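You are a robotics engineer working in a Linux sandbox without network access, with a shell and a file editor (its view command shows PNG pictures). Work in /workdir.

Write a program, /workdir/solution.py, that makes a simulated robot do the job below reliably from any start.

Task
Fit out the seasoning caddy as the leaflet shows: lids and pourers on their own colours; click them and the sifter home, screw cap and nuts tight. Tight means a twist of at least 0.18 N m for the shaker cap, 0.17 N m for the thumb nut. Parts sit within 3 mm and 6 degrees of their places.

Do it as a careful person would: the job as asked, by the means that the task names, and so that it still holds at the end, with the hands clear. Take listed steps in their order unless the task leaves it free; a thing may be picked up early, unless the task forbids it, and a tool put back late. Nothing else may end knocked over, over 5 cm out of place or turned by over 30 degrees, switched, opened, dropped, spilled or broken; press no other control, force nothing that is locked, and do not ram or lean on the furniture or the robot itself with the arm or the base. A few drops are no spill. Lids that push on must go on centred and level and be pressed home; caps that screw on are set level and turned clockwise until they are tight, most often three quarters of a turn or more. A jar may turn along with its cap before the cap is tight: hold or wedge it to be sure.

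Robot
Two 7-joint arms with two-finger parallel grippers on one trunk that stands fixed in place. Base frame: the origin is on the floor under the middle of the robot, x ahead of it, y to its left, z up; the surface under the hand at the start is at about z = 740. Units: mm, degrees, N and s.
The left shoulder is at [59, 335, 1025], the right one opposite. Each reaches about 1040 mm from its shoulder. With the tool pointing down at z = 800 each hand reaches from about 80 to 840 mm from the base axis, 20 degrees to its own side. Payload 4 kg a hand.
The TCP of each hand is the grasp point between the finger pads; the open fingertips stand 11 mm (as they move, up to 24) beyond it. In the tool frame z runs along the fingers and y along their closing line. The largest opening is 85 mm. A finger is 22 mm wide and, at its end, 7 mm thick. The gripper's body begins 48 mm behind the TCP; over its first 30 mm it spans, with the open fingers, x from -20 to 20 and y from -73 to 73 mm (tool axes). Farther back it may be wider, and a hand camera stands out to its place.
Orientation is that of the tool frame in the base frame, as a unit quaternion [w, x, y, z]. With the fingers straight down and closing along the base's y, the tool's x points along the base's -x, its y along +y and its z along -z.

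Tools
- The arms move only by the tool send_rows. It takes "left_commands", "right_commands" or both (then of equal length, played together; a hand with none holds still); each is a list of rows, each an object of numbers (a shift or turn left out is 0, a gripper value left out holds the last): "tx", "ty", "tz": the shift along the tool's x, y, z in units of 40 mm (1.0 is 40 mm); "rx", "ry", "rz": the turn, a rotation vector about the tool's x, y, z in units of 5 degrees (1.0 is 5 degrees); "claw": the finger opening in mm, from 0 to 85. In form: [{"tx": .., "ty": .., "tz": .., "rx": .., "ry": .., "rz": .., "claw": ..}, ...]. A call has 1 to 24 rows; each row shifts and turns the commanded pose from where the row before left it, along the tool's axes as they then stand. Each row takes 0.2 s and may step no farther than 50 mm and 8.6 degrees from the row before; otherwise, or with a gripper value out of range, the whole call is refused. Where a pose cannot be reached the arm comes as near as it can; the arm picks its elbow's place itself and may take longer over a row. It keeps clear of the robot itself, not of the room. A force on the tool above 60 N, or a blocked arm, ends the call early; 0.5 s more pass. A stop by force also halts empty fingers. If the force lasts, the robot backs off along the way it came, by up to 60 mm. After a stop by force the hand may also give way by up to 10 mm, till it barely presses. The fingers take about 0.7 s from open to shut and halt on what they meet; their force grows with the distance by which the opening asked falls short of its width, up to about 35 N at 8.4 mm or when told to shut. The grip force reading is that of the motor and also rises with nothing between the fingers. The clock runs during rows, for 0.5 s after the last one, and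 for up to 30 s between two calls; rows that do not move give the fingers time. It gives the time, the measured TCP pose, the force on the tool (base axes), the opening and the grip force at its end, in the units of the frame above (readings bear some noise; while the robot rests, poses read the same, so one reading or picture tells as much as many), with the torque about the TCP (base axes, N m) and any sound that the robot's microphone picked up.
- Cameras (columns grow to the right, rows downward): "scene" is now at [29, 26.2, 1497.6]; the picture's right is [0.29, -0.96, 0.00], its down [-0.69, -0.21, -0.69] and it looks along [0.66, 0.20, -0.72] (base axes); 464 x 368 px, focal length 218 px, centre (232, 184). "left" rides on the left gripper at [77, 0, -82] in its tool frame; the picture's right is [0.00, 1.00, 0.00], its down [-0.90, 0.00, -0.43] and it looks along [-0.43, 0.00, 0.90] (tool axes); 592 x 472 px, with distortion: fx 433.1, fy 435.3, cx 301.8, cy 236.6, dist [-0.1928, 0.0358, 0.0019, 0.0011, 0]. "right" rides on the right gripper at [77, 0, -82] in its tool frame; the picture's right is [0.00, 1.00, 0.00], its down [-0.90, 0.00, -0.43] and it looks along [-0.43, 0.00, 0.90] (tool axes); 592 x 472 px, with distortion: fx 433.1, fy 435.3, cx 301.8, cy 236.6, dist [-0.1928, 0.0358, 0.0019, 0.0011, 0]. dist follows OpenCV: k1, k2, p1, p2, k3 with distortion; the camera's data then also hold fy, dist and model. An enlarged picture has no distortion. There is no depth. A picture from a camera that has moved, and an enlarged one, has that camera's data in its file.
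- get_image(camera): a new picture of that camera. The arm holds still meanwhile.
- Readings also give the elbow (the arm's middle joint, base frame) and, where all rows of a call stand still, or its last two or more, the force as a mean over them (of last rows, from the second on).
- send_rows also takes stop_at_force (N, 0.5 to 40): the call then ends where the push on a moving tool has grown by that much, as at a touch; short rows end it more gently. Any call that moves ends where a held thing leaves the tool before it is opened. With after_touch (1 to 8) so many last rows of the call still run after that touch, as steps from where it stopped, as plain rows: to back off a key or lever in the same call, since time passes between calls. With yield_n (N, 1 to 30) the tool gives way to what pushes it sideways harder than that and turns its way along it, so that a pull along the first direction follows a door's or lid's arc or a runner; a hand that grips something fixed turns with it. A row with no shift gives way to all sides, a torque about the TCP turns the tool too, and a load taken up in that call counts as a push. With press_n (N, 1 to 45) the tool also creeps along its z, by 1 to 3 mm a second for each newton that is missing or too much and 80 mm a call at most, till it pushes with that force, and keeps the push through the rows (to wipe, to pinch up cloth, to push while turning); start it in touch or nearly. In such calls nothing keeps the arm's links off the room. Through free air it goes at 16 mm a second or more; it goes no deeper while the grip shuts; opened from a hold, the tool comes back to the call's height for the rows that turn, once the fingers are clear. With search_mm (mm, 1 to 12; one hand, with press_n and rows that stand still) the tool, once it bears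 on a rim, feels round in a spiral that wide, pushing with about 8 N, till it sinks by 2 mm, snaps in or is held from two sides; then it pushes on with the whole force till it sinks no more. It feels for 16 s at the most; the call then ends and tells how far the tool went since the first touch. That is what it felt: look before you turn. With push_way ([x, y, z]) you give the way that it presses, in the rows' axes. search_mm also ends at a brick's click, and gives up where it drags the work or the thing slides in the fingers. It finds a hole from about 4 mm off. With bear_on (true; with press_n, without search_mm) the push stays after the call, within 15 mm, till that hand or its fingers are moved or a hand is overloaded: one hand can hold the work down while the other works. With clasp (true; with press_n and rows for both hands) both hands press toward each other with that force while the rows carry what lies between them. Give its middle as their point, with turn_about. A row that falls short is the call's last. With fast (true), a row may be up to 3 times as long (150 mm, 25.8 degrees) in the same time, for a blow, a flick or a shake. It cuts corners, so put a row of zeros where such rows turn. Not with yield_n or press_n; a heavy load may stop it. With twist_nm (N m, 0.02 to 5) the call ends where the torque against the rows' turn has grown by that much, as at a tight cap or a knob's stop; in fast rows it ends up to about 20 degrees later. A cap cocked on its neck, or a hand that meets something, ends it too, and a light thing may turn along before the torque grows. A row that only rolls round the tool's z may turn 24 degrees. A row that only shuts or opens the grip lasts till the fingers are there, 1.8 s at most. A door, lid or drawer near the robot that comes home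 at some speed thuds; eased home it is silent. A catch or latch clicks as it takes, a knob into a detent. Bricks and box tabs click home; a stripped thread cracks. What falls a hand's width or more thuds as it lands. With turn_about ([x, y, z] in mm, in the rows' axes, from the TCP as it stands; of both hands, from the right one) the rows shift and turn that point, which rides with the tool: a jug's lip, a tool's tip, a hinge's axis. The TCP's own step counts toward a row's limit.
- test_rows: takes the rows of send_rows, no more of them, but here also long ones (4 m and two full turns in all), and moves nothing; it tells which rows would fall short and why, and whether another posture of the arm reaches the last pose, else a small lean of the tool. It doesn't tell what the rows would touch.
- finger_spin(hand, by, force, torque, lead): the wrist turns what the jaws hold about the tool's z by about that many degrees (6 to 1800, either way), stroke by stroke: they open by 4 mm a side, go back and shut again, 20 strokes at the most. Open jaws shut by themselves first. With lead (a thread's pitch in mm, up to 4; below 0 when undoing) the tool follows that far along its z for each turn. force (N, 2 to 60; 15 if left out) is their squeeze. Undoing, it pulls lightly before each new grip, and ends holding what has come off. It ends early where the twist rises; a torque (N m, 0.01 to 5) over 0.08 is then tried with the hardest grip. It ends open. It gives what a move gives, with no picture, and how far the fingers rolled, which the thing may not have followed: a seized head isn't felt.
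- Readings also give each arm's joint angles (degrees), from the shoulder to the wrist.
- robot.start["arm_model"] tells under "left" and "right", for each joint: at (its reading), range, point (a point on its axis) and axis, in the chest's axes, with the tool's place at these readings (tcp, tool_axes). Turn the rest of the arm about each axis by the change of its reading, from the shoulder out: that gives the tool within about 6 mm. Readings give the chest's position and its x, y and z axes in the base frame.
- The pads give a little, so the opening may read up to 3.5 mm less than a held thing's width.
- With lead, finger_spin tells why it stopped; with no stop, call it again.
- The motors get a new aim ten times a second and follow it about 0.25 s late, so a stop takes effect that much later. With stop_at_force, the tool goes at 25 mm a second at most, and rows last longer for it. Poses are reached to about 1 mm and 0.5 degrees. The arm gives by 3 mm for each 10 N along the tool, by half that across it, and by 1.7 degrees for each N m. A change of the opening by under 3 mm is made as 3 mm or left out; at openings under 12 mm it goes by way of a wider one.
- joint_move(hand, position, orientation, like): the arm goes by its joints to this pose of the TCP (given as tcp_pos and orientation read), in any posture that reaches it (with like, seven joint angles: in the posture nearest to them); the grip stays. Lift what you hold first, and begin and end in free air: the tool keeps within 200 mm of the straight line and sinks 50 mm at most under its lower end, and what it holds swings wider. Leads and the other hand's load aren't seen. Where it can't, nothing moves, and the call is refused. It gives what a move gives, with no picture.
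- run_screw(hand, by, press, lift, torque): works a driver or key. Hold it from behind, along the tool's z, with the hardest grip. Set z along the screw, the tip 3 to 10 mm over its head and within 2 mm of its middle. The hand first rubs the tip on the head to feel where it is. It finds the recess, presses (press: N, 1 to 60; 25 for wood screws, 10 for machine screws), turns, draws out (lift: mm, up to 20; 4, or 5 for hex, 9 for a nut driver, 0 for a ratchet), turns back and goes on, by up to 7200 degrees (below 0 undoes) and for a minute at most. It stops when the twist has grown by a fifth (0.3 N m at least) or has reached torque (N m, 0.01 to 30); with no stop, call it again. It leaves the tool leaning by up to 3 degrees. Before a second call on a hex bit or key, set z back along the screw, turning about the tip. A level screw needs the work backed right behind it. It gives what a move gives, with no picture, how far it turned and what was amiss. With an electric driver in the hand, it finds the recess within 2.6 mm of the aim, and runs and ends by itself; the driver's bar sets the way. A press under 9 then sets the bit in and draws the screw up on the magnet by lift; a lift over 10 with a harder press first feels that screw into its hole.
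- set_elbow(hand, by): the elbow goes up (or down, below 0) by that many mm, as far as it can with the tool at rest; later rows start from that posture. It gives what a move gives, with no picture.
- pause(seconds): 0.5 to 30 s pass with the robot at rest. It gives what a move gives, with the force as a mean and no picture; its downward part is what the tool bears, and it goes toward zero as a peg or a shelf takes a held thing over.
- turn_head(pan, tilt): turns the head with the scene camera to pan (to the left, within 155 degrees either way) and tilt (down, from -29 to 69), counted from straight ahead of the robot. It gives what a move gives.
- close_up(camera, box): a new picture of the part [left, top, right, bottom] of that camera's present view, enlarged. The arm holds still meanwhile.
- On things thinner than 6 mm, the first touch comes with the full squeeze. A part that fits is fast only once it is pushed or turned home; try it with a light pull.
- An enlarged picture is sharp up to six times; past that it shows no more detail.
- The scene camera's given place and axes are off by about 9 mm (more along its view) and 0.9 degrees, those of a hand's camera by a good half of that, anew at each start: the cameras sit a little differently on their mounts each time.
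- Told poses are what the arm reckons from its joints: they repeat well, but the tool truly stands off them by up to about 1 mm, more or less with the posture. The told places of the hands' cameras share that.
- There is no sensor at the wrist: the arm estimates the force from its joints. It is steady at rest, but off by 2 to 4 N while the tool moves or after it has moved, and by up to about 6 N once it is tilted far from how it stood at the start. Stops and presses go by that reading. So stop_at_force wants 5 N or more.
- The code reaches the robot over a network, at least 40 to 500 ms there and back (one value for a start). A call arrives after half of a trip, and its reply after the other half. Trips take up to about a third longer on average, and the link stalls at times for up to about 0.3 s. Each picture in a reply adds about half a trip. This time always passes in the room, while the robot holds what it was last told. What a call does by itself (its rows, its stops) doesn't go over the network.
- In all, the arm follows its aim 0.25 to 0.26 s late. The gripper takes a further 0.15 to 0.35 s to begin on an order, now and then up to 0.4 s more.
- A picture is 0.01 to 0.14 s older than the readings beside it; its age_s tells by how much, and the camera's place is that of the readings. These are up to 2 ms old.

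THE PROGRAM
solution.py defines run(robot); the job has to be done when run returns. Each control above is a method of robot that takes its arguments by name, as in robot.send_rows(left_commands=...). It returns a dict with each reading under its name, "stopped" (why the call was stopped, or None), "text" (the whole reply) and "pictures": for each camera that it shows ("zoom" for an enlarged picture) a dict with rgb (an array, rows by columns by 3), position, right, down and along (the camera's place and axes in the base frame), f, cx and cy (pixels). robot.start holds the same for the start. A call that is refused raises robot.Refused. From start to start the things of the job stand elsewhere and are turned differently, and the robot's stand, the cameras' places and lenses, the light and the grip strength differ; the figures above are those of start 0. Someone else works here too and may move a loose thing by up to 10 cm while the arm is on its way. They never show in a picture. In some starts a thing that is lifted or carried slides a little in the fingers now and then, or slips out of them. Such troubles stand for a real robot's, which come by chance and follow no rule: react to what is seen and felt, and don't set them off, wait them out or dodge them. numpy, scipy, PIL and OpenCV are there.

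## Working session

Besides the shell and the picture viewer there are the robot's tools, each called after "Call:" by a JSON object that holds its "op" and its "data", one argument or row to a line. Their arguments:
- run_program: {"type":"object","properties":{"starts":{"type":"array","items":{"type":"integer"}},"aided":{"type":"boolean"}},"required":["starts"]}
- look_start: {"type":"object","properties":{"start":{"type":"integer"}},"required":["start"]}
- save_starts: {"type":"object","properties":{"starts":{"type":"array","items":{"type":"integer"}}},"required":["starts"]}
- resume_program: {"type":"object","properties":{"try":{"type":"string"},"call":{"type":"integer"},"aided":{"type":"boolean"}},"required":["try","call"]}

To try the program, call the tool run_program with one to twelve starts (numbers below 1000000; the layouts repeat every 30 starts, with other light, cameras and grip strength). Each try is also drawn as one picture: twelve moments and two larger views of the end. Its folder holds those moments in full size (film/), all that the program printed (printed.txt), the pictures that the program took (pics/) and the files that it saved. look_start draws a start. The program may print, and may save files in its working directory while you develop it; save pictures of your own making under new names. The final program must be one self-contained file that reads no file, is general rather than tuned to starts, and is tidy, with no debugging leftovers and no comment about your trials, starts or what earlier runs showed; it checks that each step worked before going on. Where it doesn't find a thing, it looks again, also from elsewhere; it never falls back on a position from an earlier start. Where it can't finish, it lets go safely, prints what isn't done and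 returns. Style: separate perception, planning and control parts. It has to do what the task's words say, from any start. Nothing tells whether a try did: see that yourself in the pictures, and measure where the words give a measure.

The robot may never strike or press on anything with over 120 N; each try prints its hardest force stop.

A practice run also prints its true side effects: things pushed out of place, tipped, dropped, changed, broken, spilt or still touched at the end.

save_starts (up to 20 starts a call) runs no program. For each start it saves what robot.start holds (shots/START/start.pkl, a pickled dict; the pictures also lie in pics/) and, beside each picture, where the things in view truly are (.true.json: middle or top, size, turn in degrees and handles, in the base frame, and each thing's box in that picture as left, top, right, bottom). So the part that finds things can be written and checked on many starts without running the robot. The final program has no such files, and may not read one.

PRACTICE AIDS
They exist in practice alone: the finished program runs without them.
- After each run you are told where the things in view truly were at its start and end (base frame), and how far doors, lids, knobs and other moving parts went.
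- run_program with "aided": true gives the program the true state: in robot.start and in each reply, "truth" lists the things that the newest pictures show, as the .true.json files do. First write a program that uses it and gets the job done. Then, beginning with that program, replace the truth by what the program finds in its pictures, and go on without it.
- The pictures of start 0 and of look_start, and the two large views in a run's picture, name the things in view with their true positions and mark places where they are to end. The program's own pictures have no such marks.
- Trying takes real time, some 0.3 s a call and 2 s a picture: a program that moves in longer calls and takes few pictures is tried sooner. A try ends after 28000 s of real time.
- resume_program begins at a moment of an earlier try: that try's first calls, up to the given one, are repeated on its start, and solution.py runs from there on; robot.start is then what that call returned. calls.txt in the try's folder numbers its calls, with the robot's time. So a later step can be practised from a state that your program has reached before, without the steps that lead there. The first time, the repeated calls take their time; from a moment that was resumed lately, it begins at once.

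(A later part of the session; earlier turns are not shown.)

```bash
cd /workdir && wc -l src/f_job.py && sed -n 1,470p src/f_job.py
```

```text
765 src/f_job.py
# ====================================================================== the job: getting about, finding, carrying

LOOKOUTS = {'left': [(680, 200), (560, 500), (720, 500)], 'right': [(780, -130), (560, -130)]}
MORE_LOOKOUTS = {'left': [(500, 200), (580, 720), (760, 650)], 'right': [(560, -380), (780, -380), (520, 40)]}
FAINT, SURE = 0.18, 0.27                   # merits of a pose that a hunt has found


class Workplace:
    """The two hands and the things on the table: finds the things, picks them up and puts them down."""

    def __init__(self, robot):
        self.link = Link(robot)
        self.hands = {side: Hand(self.link, side) for side in ('left', 'right')}
        self.left, self.right = self.hands.values()
        self.tray, self.handle = Thing('tray', TRAY, 'walnut'), Thing('handle', HANDLE, 'walnut')
        self.long = Thing('long divider', LONG_DIVIDER, 'bamboo')
        self.shorts = [Thing('short divider', SHORT_DIVIDER, 'bamboo') for _ in range(2)]
        self.back_row = [Thing('black cruet', CRUET, 'black'), Thing('green cruet', CRUET, 'green'),
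                         Thing('shaker', SHAKER, 'red')]
        self.stoppers = [Thing('black pourer', POURER, 'black'), Thing('green pourer', POURER, 'green'),
                         Thing('sifter', SIFTER, 'dotted')]
        self.cap = Thing('cap', CAP, 'red')
        self.pots, self.lids = ([Thing(f'{colour} {name}', model, colour) for colour in ('blue', 'pink', 'yellow')]
                                for name, model in (('pot', POT), ('lid', LID)))
        self.nuts = [Thing('thumb nut', NUT, 'brass') for _ in range(2)]
        self.things = [self.tray, self.handle, self.long, *self.shorts, *self.back_row, *self.stoppers, self.cap,
                       *self.pots, *self.lids, *self.nuts]
        self.rack, self.leaflet = Thing('rack', RACK, 'bamboo'), Thing('leaflet', LEAFLET, 'printed')
        self.plate, self.ground = Thing('name plate', PLATE, 'brass'), None

    def known(self, *but):
        """The things whose places are known, but for these and those in the hands."""
        held = [hand.load for hand in self.hands.values()]
        return [thing for thing in [*self.things, self.plate, self.rack, self.leaflet]
                if thing.pose is not None and not thing.is_lost and thing not in [*but, *held]]

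    def obstacles(self, *but):
        return obstacle_points(self.known(*but))

    # ---------------------------------------------------------------- getting about

    def travel(self, hand, goal, opening=None):
        """Like fly, but the other hand makes room first, and an arm that is wound up gets unwound."""
        other = self.hands[OTHER[hand.side]]
        if other.load is None:
            self.park(other)
        if hand.load is None and hand.is_wound_up:
            self.park(hand)
        self.fly(hand, goal, opening)

    def fly(self, hand, goal, opening=None):
        """Takes a hand over the things to a pose; an arm that gets into a tangle starts afresh."""
        step = 25 if hand.load else 45
        for _ in range(2):
            bodies = hand.bodies(max(hand.opening, opening or 0))
            way = plan_way(hand.side, hand.aim, goal, bodies, self.obstacles(), self.ground)
            if way[0][2, 3] > hand.aim[2, 3] + 1:
                hand.glide(way[0], step)
            hand.glide(way[-1], step, via=way[1:-1], claw=opening)
            if hand.is_at(way[-1], 12) and (hand.load or not hand.is_flipped):
                return hand.is_at(goal, 2.5) or hand.go(goal, step)
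            note('UNFOLD', hand.read('joint angles'))
            hand.unfold(parking(hand.side))
        raise Trouble(f'the {hand.side} hand fell short of its goal')

    def park(self, hand):
        if not hand.is_at(parking(hand.side), 20):
            self.fly(hand, parking(hand.side))
        if hand.load is None and hand.is_wound_up:
            note('UNWIND', hand.side, hand.read('joint angles'))
            with contextlib.suppress(Trouble):             # it can do most of its work that way, too
                hand.unfold(parking(hand.side))

    def look_down(self, hand, spot, height=440):
        self.travel(hand, camera_over(hand.side, spot, height), None if hand.load else 85)
        return hand.look()

    # ---------------------------------------------------------------- finding things

    def take_stock(self):
        """Surveys the table; afresh, if that fails."""
        for _ in range(2):
            try:
                return self.survey()
            except Trouble as trouble:
                print(f'Setback with the survey: {trouble}.')
                self.plate.unmount()
                for thing in [*self.things, self.plate]:
                    thing.pose = None
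        return self.survey()

    def survey(self):
        """Finds the tray, sets both cameras right by it, and finds all the parts."""
        view = self.find_tray()
        middle = self.tray.position + Z * WALL
        ahead = bearing('left', middle)
        self.set_camera(self.left, (5, 5, 0.5, 0, 0, 1),
                        [frame(middle + Z * 135, pointing(ahead + yaw)) for yaw in (300, 210, 120, 30)]
                        + [camera_toward(middle, 280, pointing(ahead + 70, -20)), camera_over('left', middle, 330)])
        views = [view] + [self.look_down(self.left, spot) for spot in LOOKOUTS['left'][1:]]
        view.pose = view.tool @ CAMERA @ offset(self.left.mount)
        self.park(self.left)
        ahead = bearing('right', middle)
        self.set_camera(self.right, (0.7, 0.7, 0.5, 0, 0, 0.1),
                        [camera_toward(middle, 380, pointing(ahead - 35, -15)),
                         camera_toward(middle, 260, pointing(ahead - 150, 35)),
                         camera_toward(middle, 400, pointing(ahead - 180, 50)),
                         camera_toward(middle, 260, pointing(ahead - 205, 40))])
        views += [self.look_down(self.right, spot) for spot in LOOKOUTS['right']]
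        self.plate.pose = self.tray.pose
        self.plate.mount_on(self.tray)
        identify(views, [thing for thing in self.things if thing.pose is None], self.known())
        self.ground = Ground(self.known())
        for thing in self.things:
            if thing.pose is None:
                self.search(thing)
        self.ground = Ground(self.things)
        self.shorts.sort(key=lambda short: np.linalg.norm(short.position - self.long.position))
        along = np.cross(self.shorts[0].position - self.long.position, Z) @ self.shorts[0].pose[:3, 0]
        self.rack.pose = self.shorts[0].pose @ standing(-Z * RACK_FLOOR, 0 if along > 0 else 180)
        self.leaflet.pose = find_leaflet(views, self.handle.position)

    def find_tray(self):
        """Returns the view that showed it."""
        for side, spot in self.lookouts():
            view = self.look_down(self.hands[side], spot)
            if identify([view], [self.tray], self.known(self.tray)):
                if not faces_front(view, self.tray.pose):
                    self.tray.pose = self.tray.pose @ standing((0, 0, 0), 180)
                return view
        raise Trouble('the tray was not found')

    def set_camera(self, hand, tray_doubt, poses):
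        views, shifts = [], []
        for pose in poses:
            hand.move(pose, 45)
            views.append(hand.look())
            shifts.append(views[-1].tool[:3, 3] - hand.pose[:3, 3])
        hand.camera_shift = hand.camera_shift + np.mean(shifts, axis=0)
        for view in views:
            view.tool = shifted(view.tool, -np.mean(shifts, axis=0))
        pose = shifted(self.tray.pose, Z * (TABLE - self.tray.position[2]))
        mount = hand.mount
        for _ in range(3):
            mount, found, support = calibrate(views, pose, tray_doubt, mount)
            pose = found if hand is self.left else pose
        note('camera', hand.side, mount, hand.camera_shift, found[:3, 3], heading(found[:3, 0]), support)
        if support < 0.5:
            raise Trouble(f'the {hand.side} camera could not be set by the tray')
        hand.mount, self.tray.pose = mount, shifted(pose, Z * (TABLE - pose[2, 3]))

    def lookouts(self, near=None):
        """Places to look down from, each with its hand; from `near` outward, if that is given."""
        spots = [(side, spot) for table in (LOOKOUTS, MORE_LOOKOUTS) for side in table for spot in table[side]]
        if near is None:
            return spots
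        return [(nearest_side(near), near[:2]), *sorted(spots, key=lambda item: np.linalg.norm(item[1] - near[:2]))]

    def search(self, thing):
        """Looks for a thing where it was last, then from one lookout after another, and follows up each clue."""
        last, visited, best = None if thing.pose is None else thing.middle, [], (None, FAINT)
        for side, spot in self.lookouts(last):
            view = self.look_down(self.hands[side], spot)
            if last is None and identify([view], [thing], self.known()):
                return
            self.refresh(self.tray, view, 5.0)
            near = np.array([*spot, TABLE]) if last is None else last
            spots = likely_spots([view], thing, self.known(thing), near, self.ground)
            for clue in spots[:3] + ([] if last is None else [last * (1, 1, 0) + Z * (TABLE + 20)]):
                if all(np.linalg.norm(clue - other) > 60 for other in visited):
                    visited.append(clue)
                    best = max(best, self.hunt(thing, clue), key=lambda result: result[1])
                if best[1] > SURE:
                    break
            if best[1] > SURE or len(visited) > 7:
                break
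        if best[0] is None:
            raise Trouble(f'the {thing.name} was not found')
        thing.pose, thing.base, thing.is_lost = best[0], best[0][2, 3], False

    def hunt(self, thing, spot):
        """Looks at a spot from several sides, and again if the thing shows elsewhere.

        Returns the thing's likeliest pose, and its merit.
        """
        distance = 270 + np.ptp(thing.model.cloud, axis=0).max() / 3
        for _ in range(2):
            hand, views = self.hands[nearest_side(spot)], []
            for pose in viewpoints(hand.side, spot, distance, self.known(thing)):
                self.travel(hand, pose, 85)
                views.append(hand.look())
            pose, merit = find_anyhow(views, thing, self.known(thing), spot, self.ground)
            note('hunt', thing.name, spot, len(views), merit, *([] if pose is None else [pose[:3, 3], angle_between(pose[:3, 2], Z)]), truth_near(thing))
            if merit < FAINT:
                break
            aimed_at, spot = spot, apply(pose, thing.model.patch.mean(0))
            if np.linalg.norm((spot - aimed_at)[:2]) < 70:
                break
        return pose, merit

    def refresh(self, thing, view, doubt=3.0, least=0.35):
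        """Measures anew where a resting thing is. Returns whether the view shows it there."""
        others = self.known(thing)
        for hand in self.hands.values():
            if hand.load not in (None, thing):
                hand.load.pose = hand.pose @ hand.grip
                others.append(hand.load)
        pose, support = remeasure(thing, view, doubt, others)
        note('refresh', thing.name, pose[:3, 3] - thing.position, heading((pose @ inverse(thing.pose))[:3, 0]), support)
        if support < (0.5 if thing is self.tray else least):
            return False
        thing.move_to(pose)
        return True

    def check_tray(self):
        """Measures the tray from above, with a hand that holds something if there is one. Returns the view."""
        hand = self.right if self.right.load else self.left
        view = self.look_down(hand, self.tray.position, 400 if hand.load else 320)
        if not self.refresh(self.tray, view, 5.0) and not self.refresh(self.tray, view, 12.0):
            for pose in tray_guesses(view, self.tray):
                self.tray.move_to(pose)
                if self.refresh(self.tray, view, 5.0):
                    return self.look_down(hand, self.tray.position, 400 if hand.load else 320)
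            raise Trouble('the tray is not where it was')
        return view

    # ---------------------------------------------------------------- taking and bringing

    def take(self, thing, goal, sides, leans):
        """Grips a thing in a way that suits its goal. Returns the hand and the goal, turned as planned."""
        for _ in range(8):
            was_sought = thing.is_lost
            if thing.is_lost:
                self.search(thing)
            plan = thing.is_upright and plan_transfer(thing, goal, self.obstacles(thing), sides, leans)
            if not plan:
                self.rescue(thing)
            elif self.pick(thing, plan[0], was_sought):
                return self.hands[plan[0].side], plan[1]
        raise Trouble(f'the {thing.name} could not be gripped')

    def pick(self, thing, grasp, is_sure):
        """Comes to a thing, looks at it once more, grips and lifts it. Returns whether that worked."""
        hand, before, others = self.hands[grasp.side], thing.position, self.known(thing)
        note('pick', thing.name, grasp.side, grasp.width, coordinates(grasp.side, thing.pose @ grasp.pose))
        self.travel(hand, backed_off(thing.pose @ grasp.pose, 80), grasp.opening)
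        view = hand.look()
        is_seen = (self.refresh(thing, view, 2.5, 0.55)
                   or thing.is_upright and identify([view], [thing], others, before, 25)
                   or self.refresh(thing, view, 2.5))
        thing.is_lost = not (is_seen or is_sure)
        if thing.is_lost or np.linalg.norm(thing.position - before) > 6:
            return False
        tool = thing.pose @ grasp.pose
        hand.go(backed_off(tool, 45))
        if not hand.move(tool, 6, stop_at_force=10) or np.linalg.norm(hand.pose[:3, 3] - tool[:3, 3]) < 3:
            hand.claw(0)
            note('grip', hand.opening, hand.read('grip_force'))
            if hand.holds(grasp):
                view = hand.look()
                self.refresh(thing, view, 1.5, 0.45)
                hand.take_on(thing, grasp, inverse(view.tool) @ thing.pose, thing.pose)
                note('held', (hand.grip @ grasp.pose)[:3, 3])
                hand.go(shifted(hand.aim, Z * 25), 8)
                return True
            hand.claw(grasp.opening)
        hand.move(backed_off(tool, 80), 15)
        thing.is_lost = True
        return False

    def bring(self, hand, goal, target, entry):
        """Carries the held thing to `entry` mm over its goal, which rides with the target. Returns the goal."""
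        local = inverse(target.pose) @ goal
        for is_last in (False, True):
            outlook = shifted(backed_off(target.pose @ local @ inverse(hand.grip), 60 + entry / 2), Z * entry / 2)
            lift = max(lift_needed(boxes, outlook @ at, self.obstacles(), 4) for boxes, at in hand.bodies(hand.opening))
            self.travel(hand, shifted(outlook, Z * max(lift, 0)))
            hand.check_load()
            if self.refresh(target, hand.look(), 4.0 if target is self.tray else 2.0, 0.43) or is_last:
                break
            self.refresh(target, self.check_tray())
        goal = target.pose @ local
        over = shifted(goal, Z * entry) @ inverse(hand.grip)
        hand.go(shifted(over, Z * max(0, hand.aim[2, 3] - over[2, 3])), 15)
        hand.go(over, 10)
        for _ in range(3):
            miss = inverse(goal) @ hand.pose @ hand.grip
            note('miss', miss[:3, 3] - Z * entry, rotation_vector(miss[:3, :3]))
            if np.linalg.norm(miss[:2, 3]) < 0.8 and np.linalg.norm(rotation_vector(miss[:3, :3])) < 0.8:
                break
            hand.go(shifted(over, Z * 4), 4)
            hand.go(over, 2)
        return goal

    def lower(self, hand, goal, slack=3.5, depth=1.5):
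        """Lowers the held thing till it rests, no more than `slack` over its goal. Returns its pose."""
        seat = goal @ inverse(hand.grip)
        if not hand.move(shifted(seat, Z * 5), 5, touching=True, stop_at_force=10):
            hand.move(hand.pressing(seat, depth), 1.5, touching=True, stop_at_force=10)
        height = (hand.pose @ hand.grip)[2, 3] - goal[2, 3]
        note('down', (hand.pose @ hand.grip - goal)[:3, 3], hand.read('force'))
        hand.check_load()
        if height > slack:
            raise Trouble(f'the {hand.load.name} did not go down')
        return shifted(goal, Z * height)

    def release(self, hand, pose):
        """Opens the fingers and draws the hand back to where it sees the thing."""
        hand.claw(min(hand.grasp.opening, hand.grasp.width + 10))
        hand.load.pose, hand.load.base, hand.load = pose, pose[2, 3], None
        hand.move(backed_off(hand.aim, 30), 8)
        hand.move(backed_off(hand.aim, 50), 25)

    def put_down(self, hand, pose):
        self.travel(hand, shifted(pose, Z * 25) @ inverse(hand.grip))
        self.lower(hand, pose, 99, 5)
        self.release(hand, pose)

    # ---------------------------------------------------------------- things that have fallen

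    def rescue(self, thing):
        """Stands a thing up on free table, or comes a step closer to that."""
        for hand in self.hands.values():
            self.park(hand)
        thing.rescued_from.append(thing.pose)
        for play in (14, 7):
            planner = RescuePlanner(thing, self.obstacles(thing), self.ground, play)
            plan = next((plan for plan in planner.plans() if self.is_in_reach(thing, plan)), None)
            if plan:
                note('rescue', thing.name, play, plan.rest[:3, 3], plan.rest[2, 2], plan.meeting is not None)
                hand = self.hands[plan.pick.side]
                if self.pick(thing, plan.pick, True):
                    self.put_down(self.hand_over(hand, plan) if plan.taker else hand, plan.rest)
                    pose, merit = self.hunt(thing, thing.middle)
                    thing.is_lost = merit < SURE
                    if not thing.is_lost:
                        thing.pose, thing.base = pose, pose[2, 3]
                return
            neighbour = self.in_the_way_of(thing)
            if neighbour:
                self.rescue(neighbour)
                return
        raise Trouble(f'there is no way to grip the {thing.name}')

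    def in_the_way_of(self, thing):
        """The nearest loose part that stands close by a fallen one, if any."""
        surface = KDTree(obstacle_points([thing]))
        gaps = {other: surface.query(obstacle_points([other]))[0].min() for other in self.known(thing)
                if other in self.things[1:] and other.is_upright and not other.carrier and not thing.is_upright}
        return min((other for other in gaps if gaps[other] < 25), key=gaps.get, default=None)

    def is_in_reach(self, thing, plan):
        """Whether the arms would get through a rescue, the ways over the other things included."""
        moves = [(plan.pick, thing.pose, plan.rest)]
        if plan.taker:
            moves = [(plan.pick, thing.pose, plan.meeting), (plan.taker, plan.meeting, plan.rest)]
        for grasp, *poses in moves:
            first, last = (pose @ grasp.pose for pose in poses)
            bodies = [(gripper_model(grasp.width), np.eye(4)), (bounds(thing.model)[None], inverse(grasp.pose))]
            way = plan_way(grasp.side, shifted(first, Z * 25), shifted(last, Z * 25), bodies,
                           self.obstacles(thing), self.ground)
            if not self.hands[grasp.side].can_follow([backed_off(first, 80), first, *way, last, backed_off(last, 80)]):
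                return False
        return True

    def hand_over(self, giver, plan):
        """Passes the held thing to the other hand, and returns that."""
        thing, taker, tool = giver.load, self.hands[plan.taker.side], plan.meeting @ plan.taker.pose
        self.travel(giver, plan.meeting @ inverse(giver.grip))
        self.fly(taker, backed_off(tool, 90), plan.taker.opening)
        taker.go(backed_off(tool, 40), 15)
        taker.go(tool, 6, stop_at_force=12)
        taker.claw(0)
        note('taken over', taker.opening, taker.read('force'), giver.read('force'))
        if not taker.holds(plan.taker):
            raise Trouble(f'the {thing.name} could not be handed over')
        giver.claw(giver.grasp.opening)
        giver.load = None
        taker.take_on(thing, plan.taker, inverse(plan.taker.pose), plan.rest)
        giver.go(backed_off(giver.aim, 90), 10)
        return taker

    def draw_back(self):
        """Takes both hands up and out of the work; a thing that is still held stays in the fingers."""
        for hand in sorted(self.hands.values(), key=lambda hand: hand.load is not None):
            hand.resync()
            if hand.load and not hand.holds(hand.grasp):
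                hand.load.pose, hand.load.is_lost, hand.load = hand.aim @ hand.grip, True, None
            if hand.load and hand.aim[2, 3] < TABLE + 240:
                hand.move(shifted(hand.aim, Z * 50), 8)
            elif not hand.load and clearance(gripper_model(hand.opening), hand.aim, self.obstacles()) < 20:
                hand.claw(hand.opening + 10)
                hand.move(backed_off(hand.aim, 70), 8)

    def let_go(self):
        """Puts what is still held back where it was taken from."""
        self.draw_back()
        for hand in self.hands.values():
            if hand.load:
                self.put_down(hand, hand.origin)


# ====================================================================== the job: the leaflet's steps

PATIENCE = 1200                            # seconds after which a step isn't tried again


class Job(Workplace):
    """Fits out the caddy."""

    def cells(self):
        """Each jar's place in the tray."""
        return {jar: frame((x, y, FLOOR)) for row, y in ((self.back_row, CELL_Y), (self.pots, -CELL_Y))
                for jar, x in zip(row, (-CELL_X, 0, CELL_X))}

    def steps(self):
        """The leaflet's steps in their order, each as the part, what fits it, and where."""
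        cells = self.cells()
        return [(self.long, self.fit_divider, standing(Z * FLOOR)),
                *((short, self.fit_divider, standing((x, 0, FLOOR), 90)) for short, x in zip(self.shorts, (-36, 36))),
                *((jar, self.stand_jar, cells[jar]) for jar in self.back_row),
                *((stopper, self.click_on, jar) for stopper, jar in zip(self.stoppers, self.back_row)),
                (self.cap, self.screw_cap, self.back_row[2]),
                *((pot, self.stand_jar, cells[pot]) for pot in self.pots),
                *((lid, self.click_on, pot) for lid, pot in zip(self.lids, self.pots)),
                (self.handle, self.fit_handle, frame(Z * WALL)),
                *((nut, self.screw_nut, end) for nut, end in zip(self.nuts, (-1, 1)))]

    def carry_out(self, thing, step, where):
        """Does a step. After a setback it draws back, takes stock and tries again, unless the same one keeps coming."""
        setbacks, deadline = Counter(), self.link.time + PATIENCE
        while setbacks.total() < 8 and max(setbacks.values(), default=0) < 4 and self.link.time < deadline:
            try:
                if setbacks:
                    self.let_go()
                    self.check_tray()
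                return step(thing, where)
            except Trouble as trouble:
                note('TROUBLE', trouble)
                print(f'Setback with the {thing.name}: {trouble}.')
                setbacks[str(trouble)] += 1
        raise Trouble(f'the {thing.name} could not be fitted')

    def leave(self):
        """Puts down what is still held, and takes both hands clear."""
        self.let_go()
        for hand in self.hands.values():
            self.park(hand)

    # ---------------------------------------------------------------- dividers and jars

    def side_view(self, point, way, lean, distance):
        """A picture by the right hand of what the left one holds, laid onto the tray that it shows as well."""
        pose = camera_toward(point, distance, pointing(heading(self.tray.pose[:3, 1]) + way + 180, lean))
        if np.linalg.norm(self.right.aim - pose) > 10:
            self.right.move(pose, 45, claw=85)
        if not self.right.is_at(pose, 80):
            note('SIDE VIEW MISSED', self.right.pose[:3, 3] - pose[:3, 3])
            self.right.unfold(parking('right'))
            self.right.move(pose, 45, claw=85)
        view = self.right.look()
        self.left.check_load()
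        self.left.load.pose = self.left.pose @ self.left.grip
        others = [*self.known(self.tray), self.left.load]
        seen = fit_pose(TRAY, self.tray.pose, [view], (2.5, 2.5, 2, 0.3, 0.3, 0.4), others)[0]
        note('side view', seen[:3, 3] - self.tray.position)
        view.move_by(self.tray.pose @ inverse(seen))
        return view

    def fit_divider(self, divider, place):
```

```bash
cd /workdir && sed -n 470,1000p src/f_job.py
```

```text
    def fit_divider(self, divider, place):
        """The other hand checks how the divider lies in the fingers, and then how it sits in the tray."""
        hand, goal = self.take(divider, self.tray.pose @ place, ['left'], (0, 10, 20))
        place = inverse(self.tray.pose) @ goal
        for _ in range(3):
            goal = self.bring(hand, self.tray.pose @ place, self.tray, 64)
            seen, support = self.sight_divider(divider, goal, hand.pose @ hand.grip, (0, 8, 16))
            slide = inverse(divider.pose) @ seen
            if support < 0.35 or slide[2, 3] < -8:
                raise Trouble('it has slid in the fingers')
            hand.grip = hand.grip @ frame(slide[:3, 3] * (1, 0, 1), rotation(rotation_vector(slide[:3, :3]) * Y))
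            if self.slot_in(hand, goal):
                seen, support = self.sight_divider(divider, goal, goal, (0, -8, -16))
                if support > 0.3 and apply(seen, divider.model.patch)[:, 2].max() < goal[2, 3] + DIVIDER_HEIGHT + 8:
                    break
            note('SLOT FAILED')
            hand.resync()
            hand.move(shifted(hand.aim, Z * (goal[2, 3] + 64 - (hand.aim @ hand.grip)[2, 3])), 5)
        else:
            raise Trouble('it did not go into its slot')
        self.release(hand, goal)
        divider.mount_on(self.tray)
        self.check_tray()

    def sight_divider(self, divider, goal, pose, sinkings):
        view = self.side_view(goal[:3, 3] + Z * 45, 45, 70, 300)
        return divider_seen(view, divider, pose, self.known(), sinkings)

    def slot_in(self, hand, goal):
        """Feels the held divider into its slot. Returns whether the hand got all the way down."""
        for stage in slotting(hand.load.model):
            tools = [goal @ pose @ inverse(hand.grip) for pose in stage]
            stopped = hand.move(tools[-1], 1.5, 0.4, via=tools[:-1], touching=True, stop_at_force=12)
            height, reached = stage[-1][2, 3], (inverse(goal) @ hand.pose @ hand.grip)[2, 3]
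            note('slide to', stage[-1][:3, 3], (inverse(goal) @ hand.pose @ hand.grip)[:3, 3], hand.read('force'))
            if reached > max(height + 2.5, 6) or stopped and height > 3:
                return False
        return True

    def stand_jar(self, jar, place):
        hand, goal = self.take(jar, self.tray.pose @ place, ['right', 'left'], range(0, 55, 5))
        goal = self.bring(hand, goal, self.tray, 52)
        self.lower(hand, goal, 8, 2.5)
        self.release(hand, goal)
        jar.is_lost = not self.refresh(jar, hand.look(), 2.0, 0.22)
        if jar.is_lost:
            raise Trouble('it does not stand in its cell')
        jar.mount_on(self.tray)

    def measure_jars(self):
        """Returns how far each jar in the tray is from the middle of its cell, in the base frame."""
        view, misses = self.check_tray(), {}
        for jar, cell in self.cells().items():
            if jar.carrier and self.refresh(jar, view, 2.5, 0.3):
                misses[jar] = (jar.position - apply(self.tray.pose, cell[:3, 3])) * (1, 1, 0)
        note('jars', *[miss[:2] for miss in misses.values()])
        return misses

    def centre_jars(self):
        """Slides each closed jar that stands off its place there. Returns the misses that are left."""
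        for _ in range(3):
            misses = self.measure_jars()
            astray = [jar for jar, miss in misses.items() if jar.riders and np.linalg.norm(miss) > 1.8]
            if not astray:
                return misses
            for jar in astray:
                self.slide(jar, -misses[jar])
        return self.measure_jars()

    def slide(self, jar, by):
        """Slides a jar over the tray's floor, by its closure."""
        hand, closure = self.left, jar.riders[-1]
        width, height = GRIPS[closure.model]
        spot = closure.position + Z * (height + fingertip(width))
        grip = plan_upright(spot, width + 12, self.obstacles(jar, *jar.riders))
        self.travel(hand, backed_off(grip, 40), width + 12)
        hand.go(grip, 6, stop_at_force=10)
        hand.claw(0)
        hand.move(shifted(grip, by), 1, touching=True)
        hand.claw(width + 12)
        hand.go(backed_off(hand.aim, 40), 10)
        jar.move_to(shifted(jar.pose, by))

    def check_jars(self):
        """The last check: each jar has to be seen standing on its place."""
        misses = self.centre_jars()
        for jar in self.cells():
            if jar not in misses or np.linalg.norm(misses[jar]) > 3:
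                raise Trouble(f'the {jar.name} does not stand on its place')

    # ---------------------------------------------------------------- closures

    def set_on(self, closure, jar, height, entry):
        """Lays a closure loosely on its jar, where it rests at about that height."""
        hand, goal = self.take(closure, frame(jar.position + Z * height), ['left', 'right'], range(0, 45, 5))
        goal = self.bring(hand, goal, jar, entry)
        self.lower(hand, goal)
        self.release(hand, goal)
        closure.mount_on(jar)

    def confirm_on(self, closure, view):
        """Measures a closure that was laid on, and gives it up for lost if the view doesn't show it there."""
        if not self.refresh(closure, view, 1.5, 0.25):
            closure.unmount()
            closure.is_lost = True
            raise Trouble('it does not lie where it was put')

    def click_on(self, closure, jar):
        """Presses a closure home with the fingertips, till its click is heard."""
        depth, top, opening = {POURER: (8, 20.3, 13), SIFTER: (7, 11.3, 13), LID: (6.7, 25.5, 0)}[closure.model]
        hand, seat = self.left, jar.model.height - depth
        if not closure.carrier:
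            self.link.sounds.clear()
            self.set_on(closure, jar, seat + 1.5, depth + 6)
        touch = plan_upright(closure.position + Z * (top + fingertip(opening)), opening, self.obstacles(closure, jar))
        self.travel(hand, backed_off(touch, 50), 60)
        before = closure.position
        self.confirm_on(closure, hand.look())
        touch = shifted(touch, closure.position - before)
        hand.claw(opening)
        hand.go(backed_off(touch, 5), 10)
        for push in range(4, 30, 4):
            hand.move(hand.pressing(touch, push), 2, touching=True)
            note('press', push, hand.pose[:3, 3] - touch[:3, 3], hand.read('force'))
            if hand.read('force')[2] > (14 if self.has_clicked() else 34):
                break
        hand.move(touch, 3, touching=True)
        hand.go(backed_off(touch, 25), 10)
        hand.claw(60)
        if not self.has_clicked():
            raise Trouble('it did not click home')
        closure.pose = frame(jar.position + Z * seat)

    def has_clicked(self):
        return [sound for sound in self.link.sounds if sound in ('snap', 'pop')][-1:] == ['snap']

    def screw_cap(self, cap, shaker):
        if not cap.carrier:
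            self.set_on(cap, shaker, 74.5, 17)
            self.confirm_on(cap, self.look_down(self.left, cap.position, 260))
            self.run_down(cap)
        self.tighten(cap, shaker)
        self.centre_jars()

    def run_down(self, cap):
        """Spins the cap down its thread; a light push keeps the jar from turning along."""
        hand, yaw = self.left, bearing('left', cap.position) + 300
        for _ in range(3):
            grip = frame(cap.position + Z * (10 + fingertip(51.4)), pointing(yaw))
            self.travel(hand, backed_off(grip, 30), 64)
            hand.go(grip, 8, stop_at_force=12)
            hand.claw(0)
            hand.move(hand.pressing(grip, 9), 3, touching=True)
            end = shifted(turned(grip, -Z * 250, grip[:3, 3]), -Z * 250 / 360 * 3)
            hand.move(hand.pressing(end, 9), 3, 20, touching=True)
            note('spun', hand.pose[:3, 3] - grip[:3, 3], hand.read('force'))
            hand.move(end, 3, touching=True)
            hand.claw(64)
            cap.pose = shifted(cap.pose, -Z * 2)
            hand.go(backed_off(end, 30), 10)

    def tighten(self, cap, shaker):
        """The right hand holds the jar and feels the twist, while the left one turns till its fingers slip."""
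        left, right = self.left, self.right
        cap.pose = frame(shaker.position + Z * 68.5)
        self.measure_jars()
        hold = plan_hold(shaker, self.obstacles(shaker, *shaker.riders))
        if hold is None:
            raise Trouble('there is no way to hold the shaker')
        grip = frame(shaker.position + Z * (81 + fingertip(51.4)), pointing(heading(hold[:3, 2]) + 220))
        self.fly(left, backed_off(grip, 170), 64)
        self.fly(right, backed_off(hold, 70), 66)
        right.go(backed_off(hold, 30), 10)
        right.go(hold, 5, stop_at_force=10)
        right.claw(0)
        left.go(backed_off(grip, 30), 20)
        left.go(grip, 5, stop_at_force=10)
        tight_strokes = 0
        for _ in range(12):
            twist = left.wind_up(shaker.position, 70, 48.5, 64, right)
            note('twist', twist)
            tight_strokes += twist > 0.27
            if tight_strokes == 2:
                break
        left.go(backed_off(left.aim, 170), 20)
        right.claw(66)
        right.go(backed_off(hold, 70), 10)
        if tight_strokes < 2:
            raise Trouble('it did not get tight')

    # ---------------------------------------------------------------- handle and nuts

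    def fit_handle(self, handle, place):
        """The hand that holds the handle can't see its feet, so the other one sights them onto the studs."""
        if not self.left.load:
            self.centre_jars()
        hand, goal = self.take(handle, self.tray.pose @ place, ['left'], (0, 10, 20, 30))
        goal = self.bring(hand, goal, self.tray, 24)
        holes = np.array([X, -X]) * STUD_X
        for _ in range(3):
            self.sight_handle(hand)
            miss = apply(inverse(goal) @ handle.pose, holes) - holes
            note('holes', miss[0], miss[1])
            hand.go(shifted(goal, Z * 22) @ inverse(hand.grip), 4, turn_step=1)
            if np.abs(miss[:, :2]).max() < 2.5:
                break
        else:
            raise Trouble('its holes could not be lined up with the studs')
        self.feel_onto_studs(hand, shifted(goal, Z * 10.5))
        self.lower(hand, goal)
        self.release(hand, goal)
        handle.mount_on(self.tray)

    def feel_onto_studs(self, hand, pose):
        """Rubs the handle's feet lightly over the studs in a spiral, so that each hole drops over its own."""
        tool = pose @ inverse(hand.grip)
        spiral = [shifted(tool, 2.6 * np.sqrt(share) * circle(1, 1260 * share)[0]) for share in np.linspace(0, 1, 43)]
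        hand.glide(tool, 1.2, via=spiral, touching=True)
        note('spiral', (hand.pose @ hand.grip - pose)[:3, 3], hand.read('force'))

    def sight_handle(self, holder):
        """Measures the held handle against the tray, which each of the views shows with it."""
        views = [self.side_view(apply(self.tray.pose, np.array([end * STUD_X, 0, 48])), *lookout)
                 for end, *lookout in ((1, 97, 55, 260), (1, 42, 60, 260), (-1, 32, 70, 330))]
        self.park(self.right)
        self.handle.pose = fit_pose(HANDLE, self.handle.pose, views, (2.5, 2.5, 2.5, 1.5, 1.5, 0.7),
                                    self.known(self.tray), self.handle.pose @ frame(Z * 50))[0]
        holder.grip = inverse(holder.aim) @ self.handle.pose

    def lower_nut(self, hand, goal):
        """Lowers the held nut; on the stud's tip it is rubbed round in a spiral till it sinks. Returns its pose."""
        with contextlib.suppress(Trouble):
            self.lower(hand, goal, 3)
            return goal
        for share in np.linspace(0, 1, 31):
            hand.check_load()
            trial = shifted(goal, Z * 5 + 3.8 * np.sqrt(share) * circle(1, 1080 * share)[0])
            hand.glide(hand.pressing(trial @ inverse(hand.grip), 3.5), 1.2, touching=True)
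            miss = (hand.pose @ hand.grip - goal)[:3, 3]
            note('rub', miss, hand.read('force'))
            if miss[2] < 3:
                goal = shifted(goal, miss * (1, 1, 0))
                hand.move(hand.pressing(goal @ inverse(hand.grip), 1), 1.5, touching=True, stop_at_force=10)
                return goal
        raise Trouble('it did not go onto its stud')

    def screw_nut(self, nut, end):
        """Spins a nut down with a light squeeze, then winds it up with a firmer one till the fingers slip."""
        hand = self.left
        if not nut.carrier:
            if not hand.load:
                self.check_tray()
            hand, goal = self.take(nut, self.tray.pose @ frame((end * STUD_X, 0, 43)), ['left'], (0, 5, 10, 15))
            self.release(hand, self.lower_nut(hand, self.bring(hand, goal, self.tray, 12)))
            nut.mount_on(self.tray)
        axes = pointing(heading(-end * self.tray.pose[:3, 0]), -10)
        middle = frame(np.array([*nut.position[:2], TABLE + 46]) - axes[:, 2] * fingertip(24.4), axes)
        self.travel(hand, backed_off(middle, 60), 32)
        self.confirm_on(nut, hand.look())
        hand.go(middle, 6, stop_at_force=10)
        tight_strokes = 0
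        for strokes in (10, 10, 10, 3, 1, 1, 3, 3, 3, 3):
            hand.go(turned(middle, Z * 40, nut.position), 4)
            for _ in range(strokes):
                hand.ratchet(nut.position, 80, 22.0, 31.0)
            seat = TABLE + WALL + 3
            nut.pose = shifted(nut.pose, -Z * min(strokes * 0.2, nut.position[2] - seat))
            seen = nut_seen(hand.look(), nut, end, self.tray, self.known(self.tray))
            note('nut', seen[:3, 3] - self.tray.position, hand.read('force'), truth_of('caddy'))
            if seen[2, 3] < seat + 2.5 and nut.position[2] < seat + 0.1:
                hand.go(turned(middle, Z * 14, nut.position), 4)
                tight_strokes += hand.wind_up(nut.position, 28, 0, 31, hand) > 0.21
            if tight_strokes == 2:
                hand.go(backed_off(hand.aim, 80), 10)
                return
        raise Trouble('it did not get tight')


def run(robot):
    job, done = Job(robot), 0
    try:
        job.take_stock()
        for thing, step, where in job.steps():
            checkpoint(job, thing)
            job.carry_out(thing, step, where)
            done += 1
        checkpoint(job, None)
        job.check_jars()
        print('The caddy is fitted out.')
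    except Trouble as trouble:
        left_over = ', '.join(thing.name for thing, *_ in job.steps()[done:]) or 'the last check'
        print(f'Stopped: {trouble}. Not done: {left_over}.')
    try:
        job.leave()
    except Trouble as trouble:
        print(f'The hands are not clear: {trouble}.')
```

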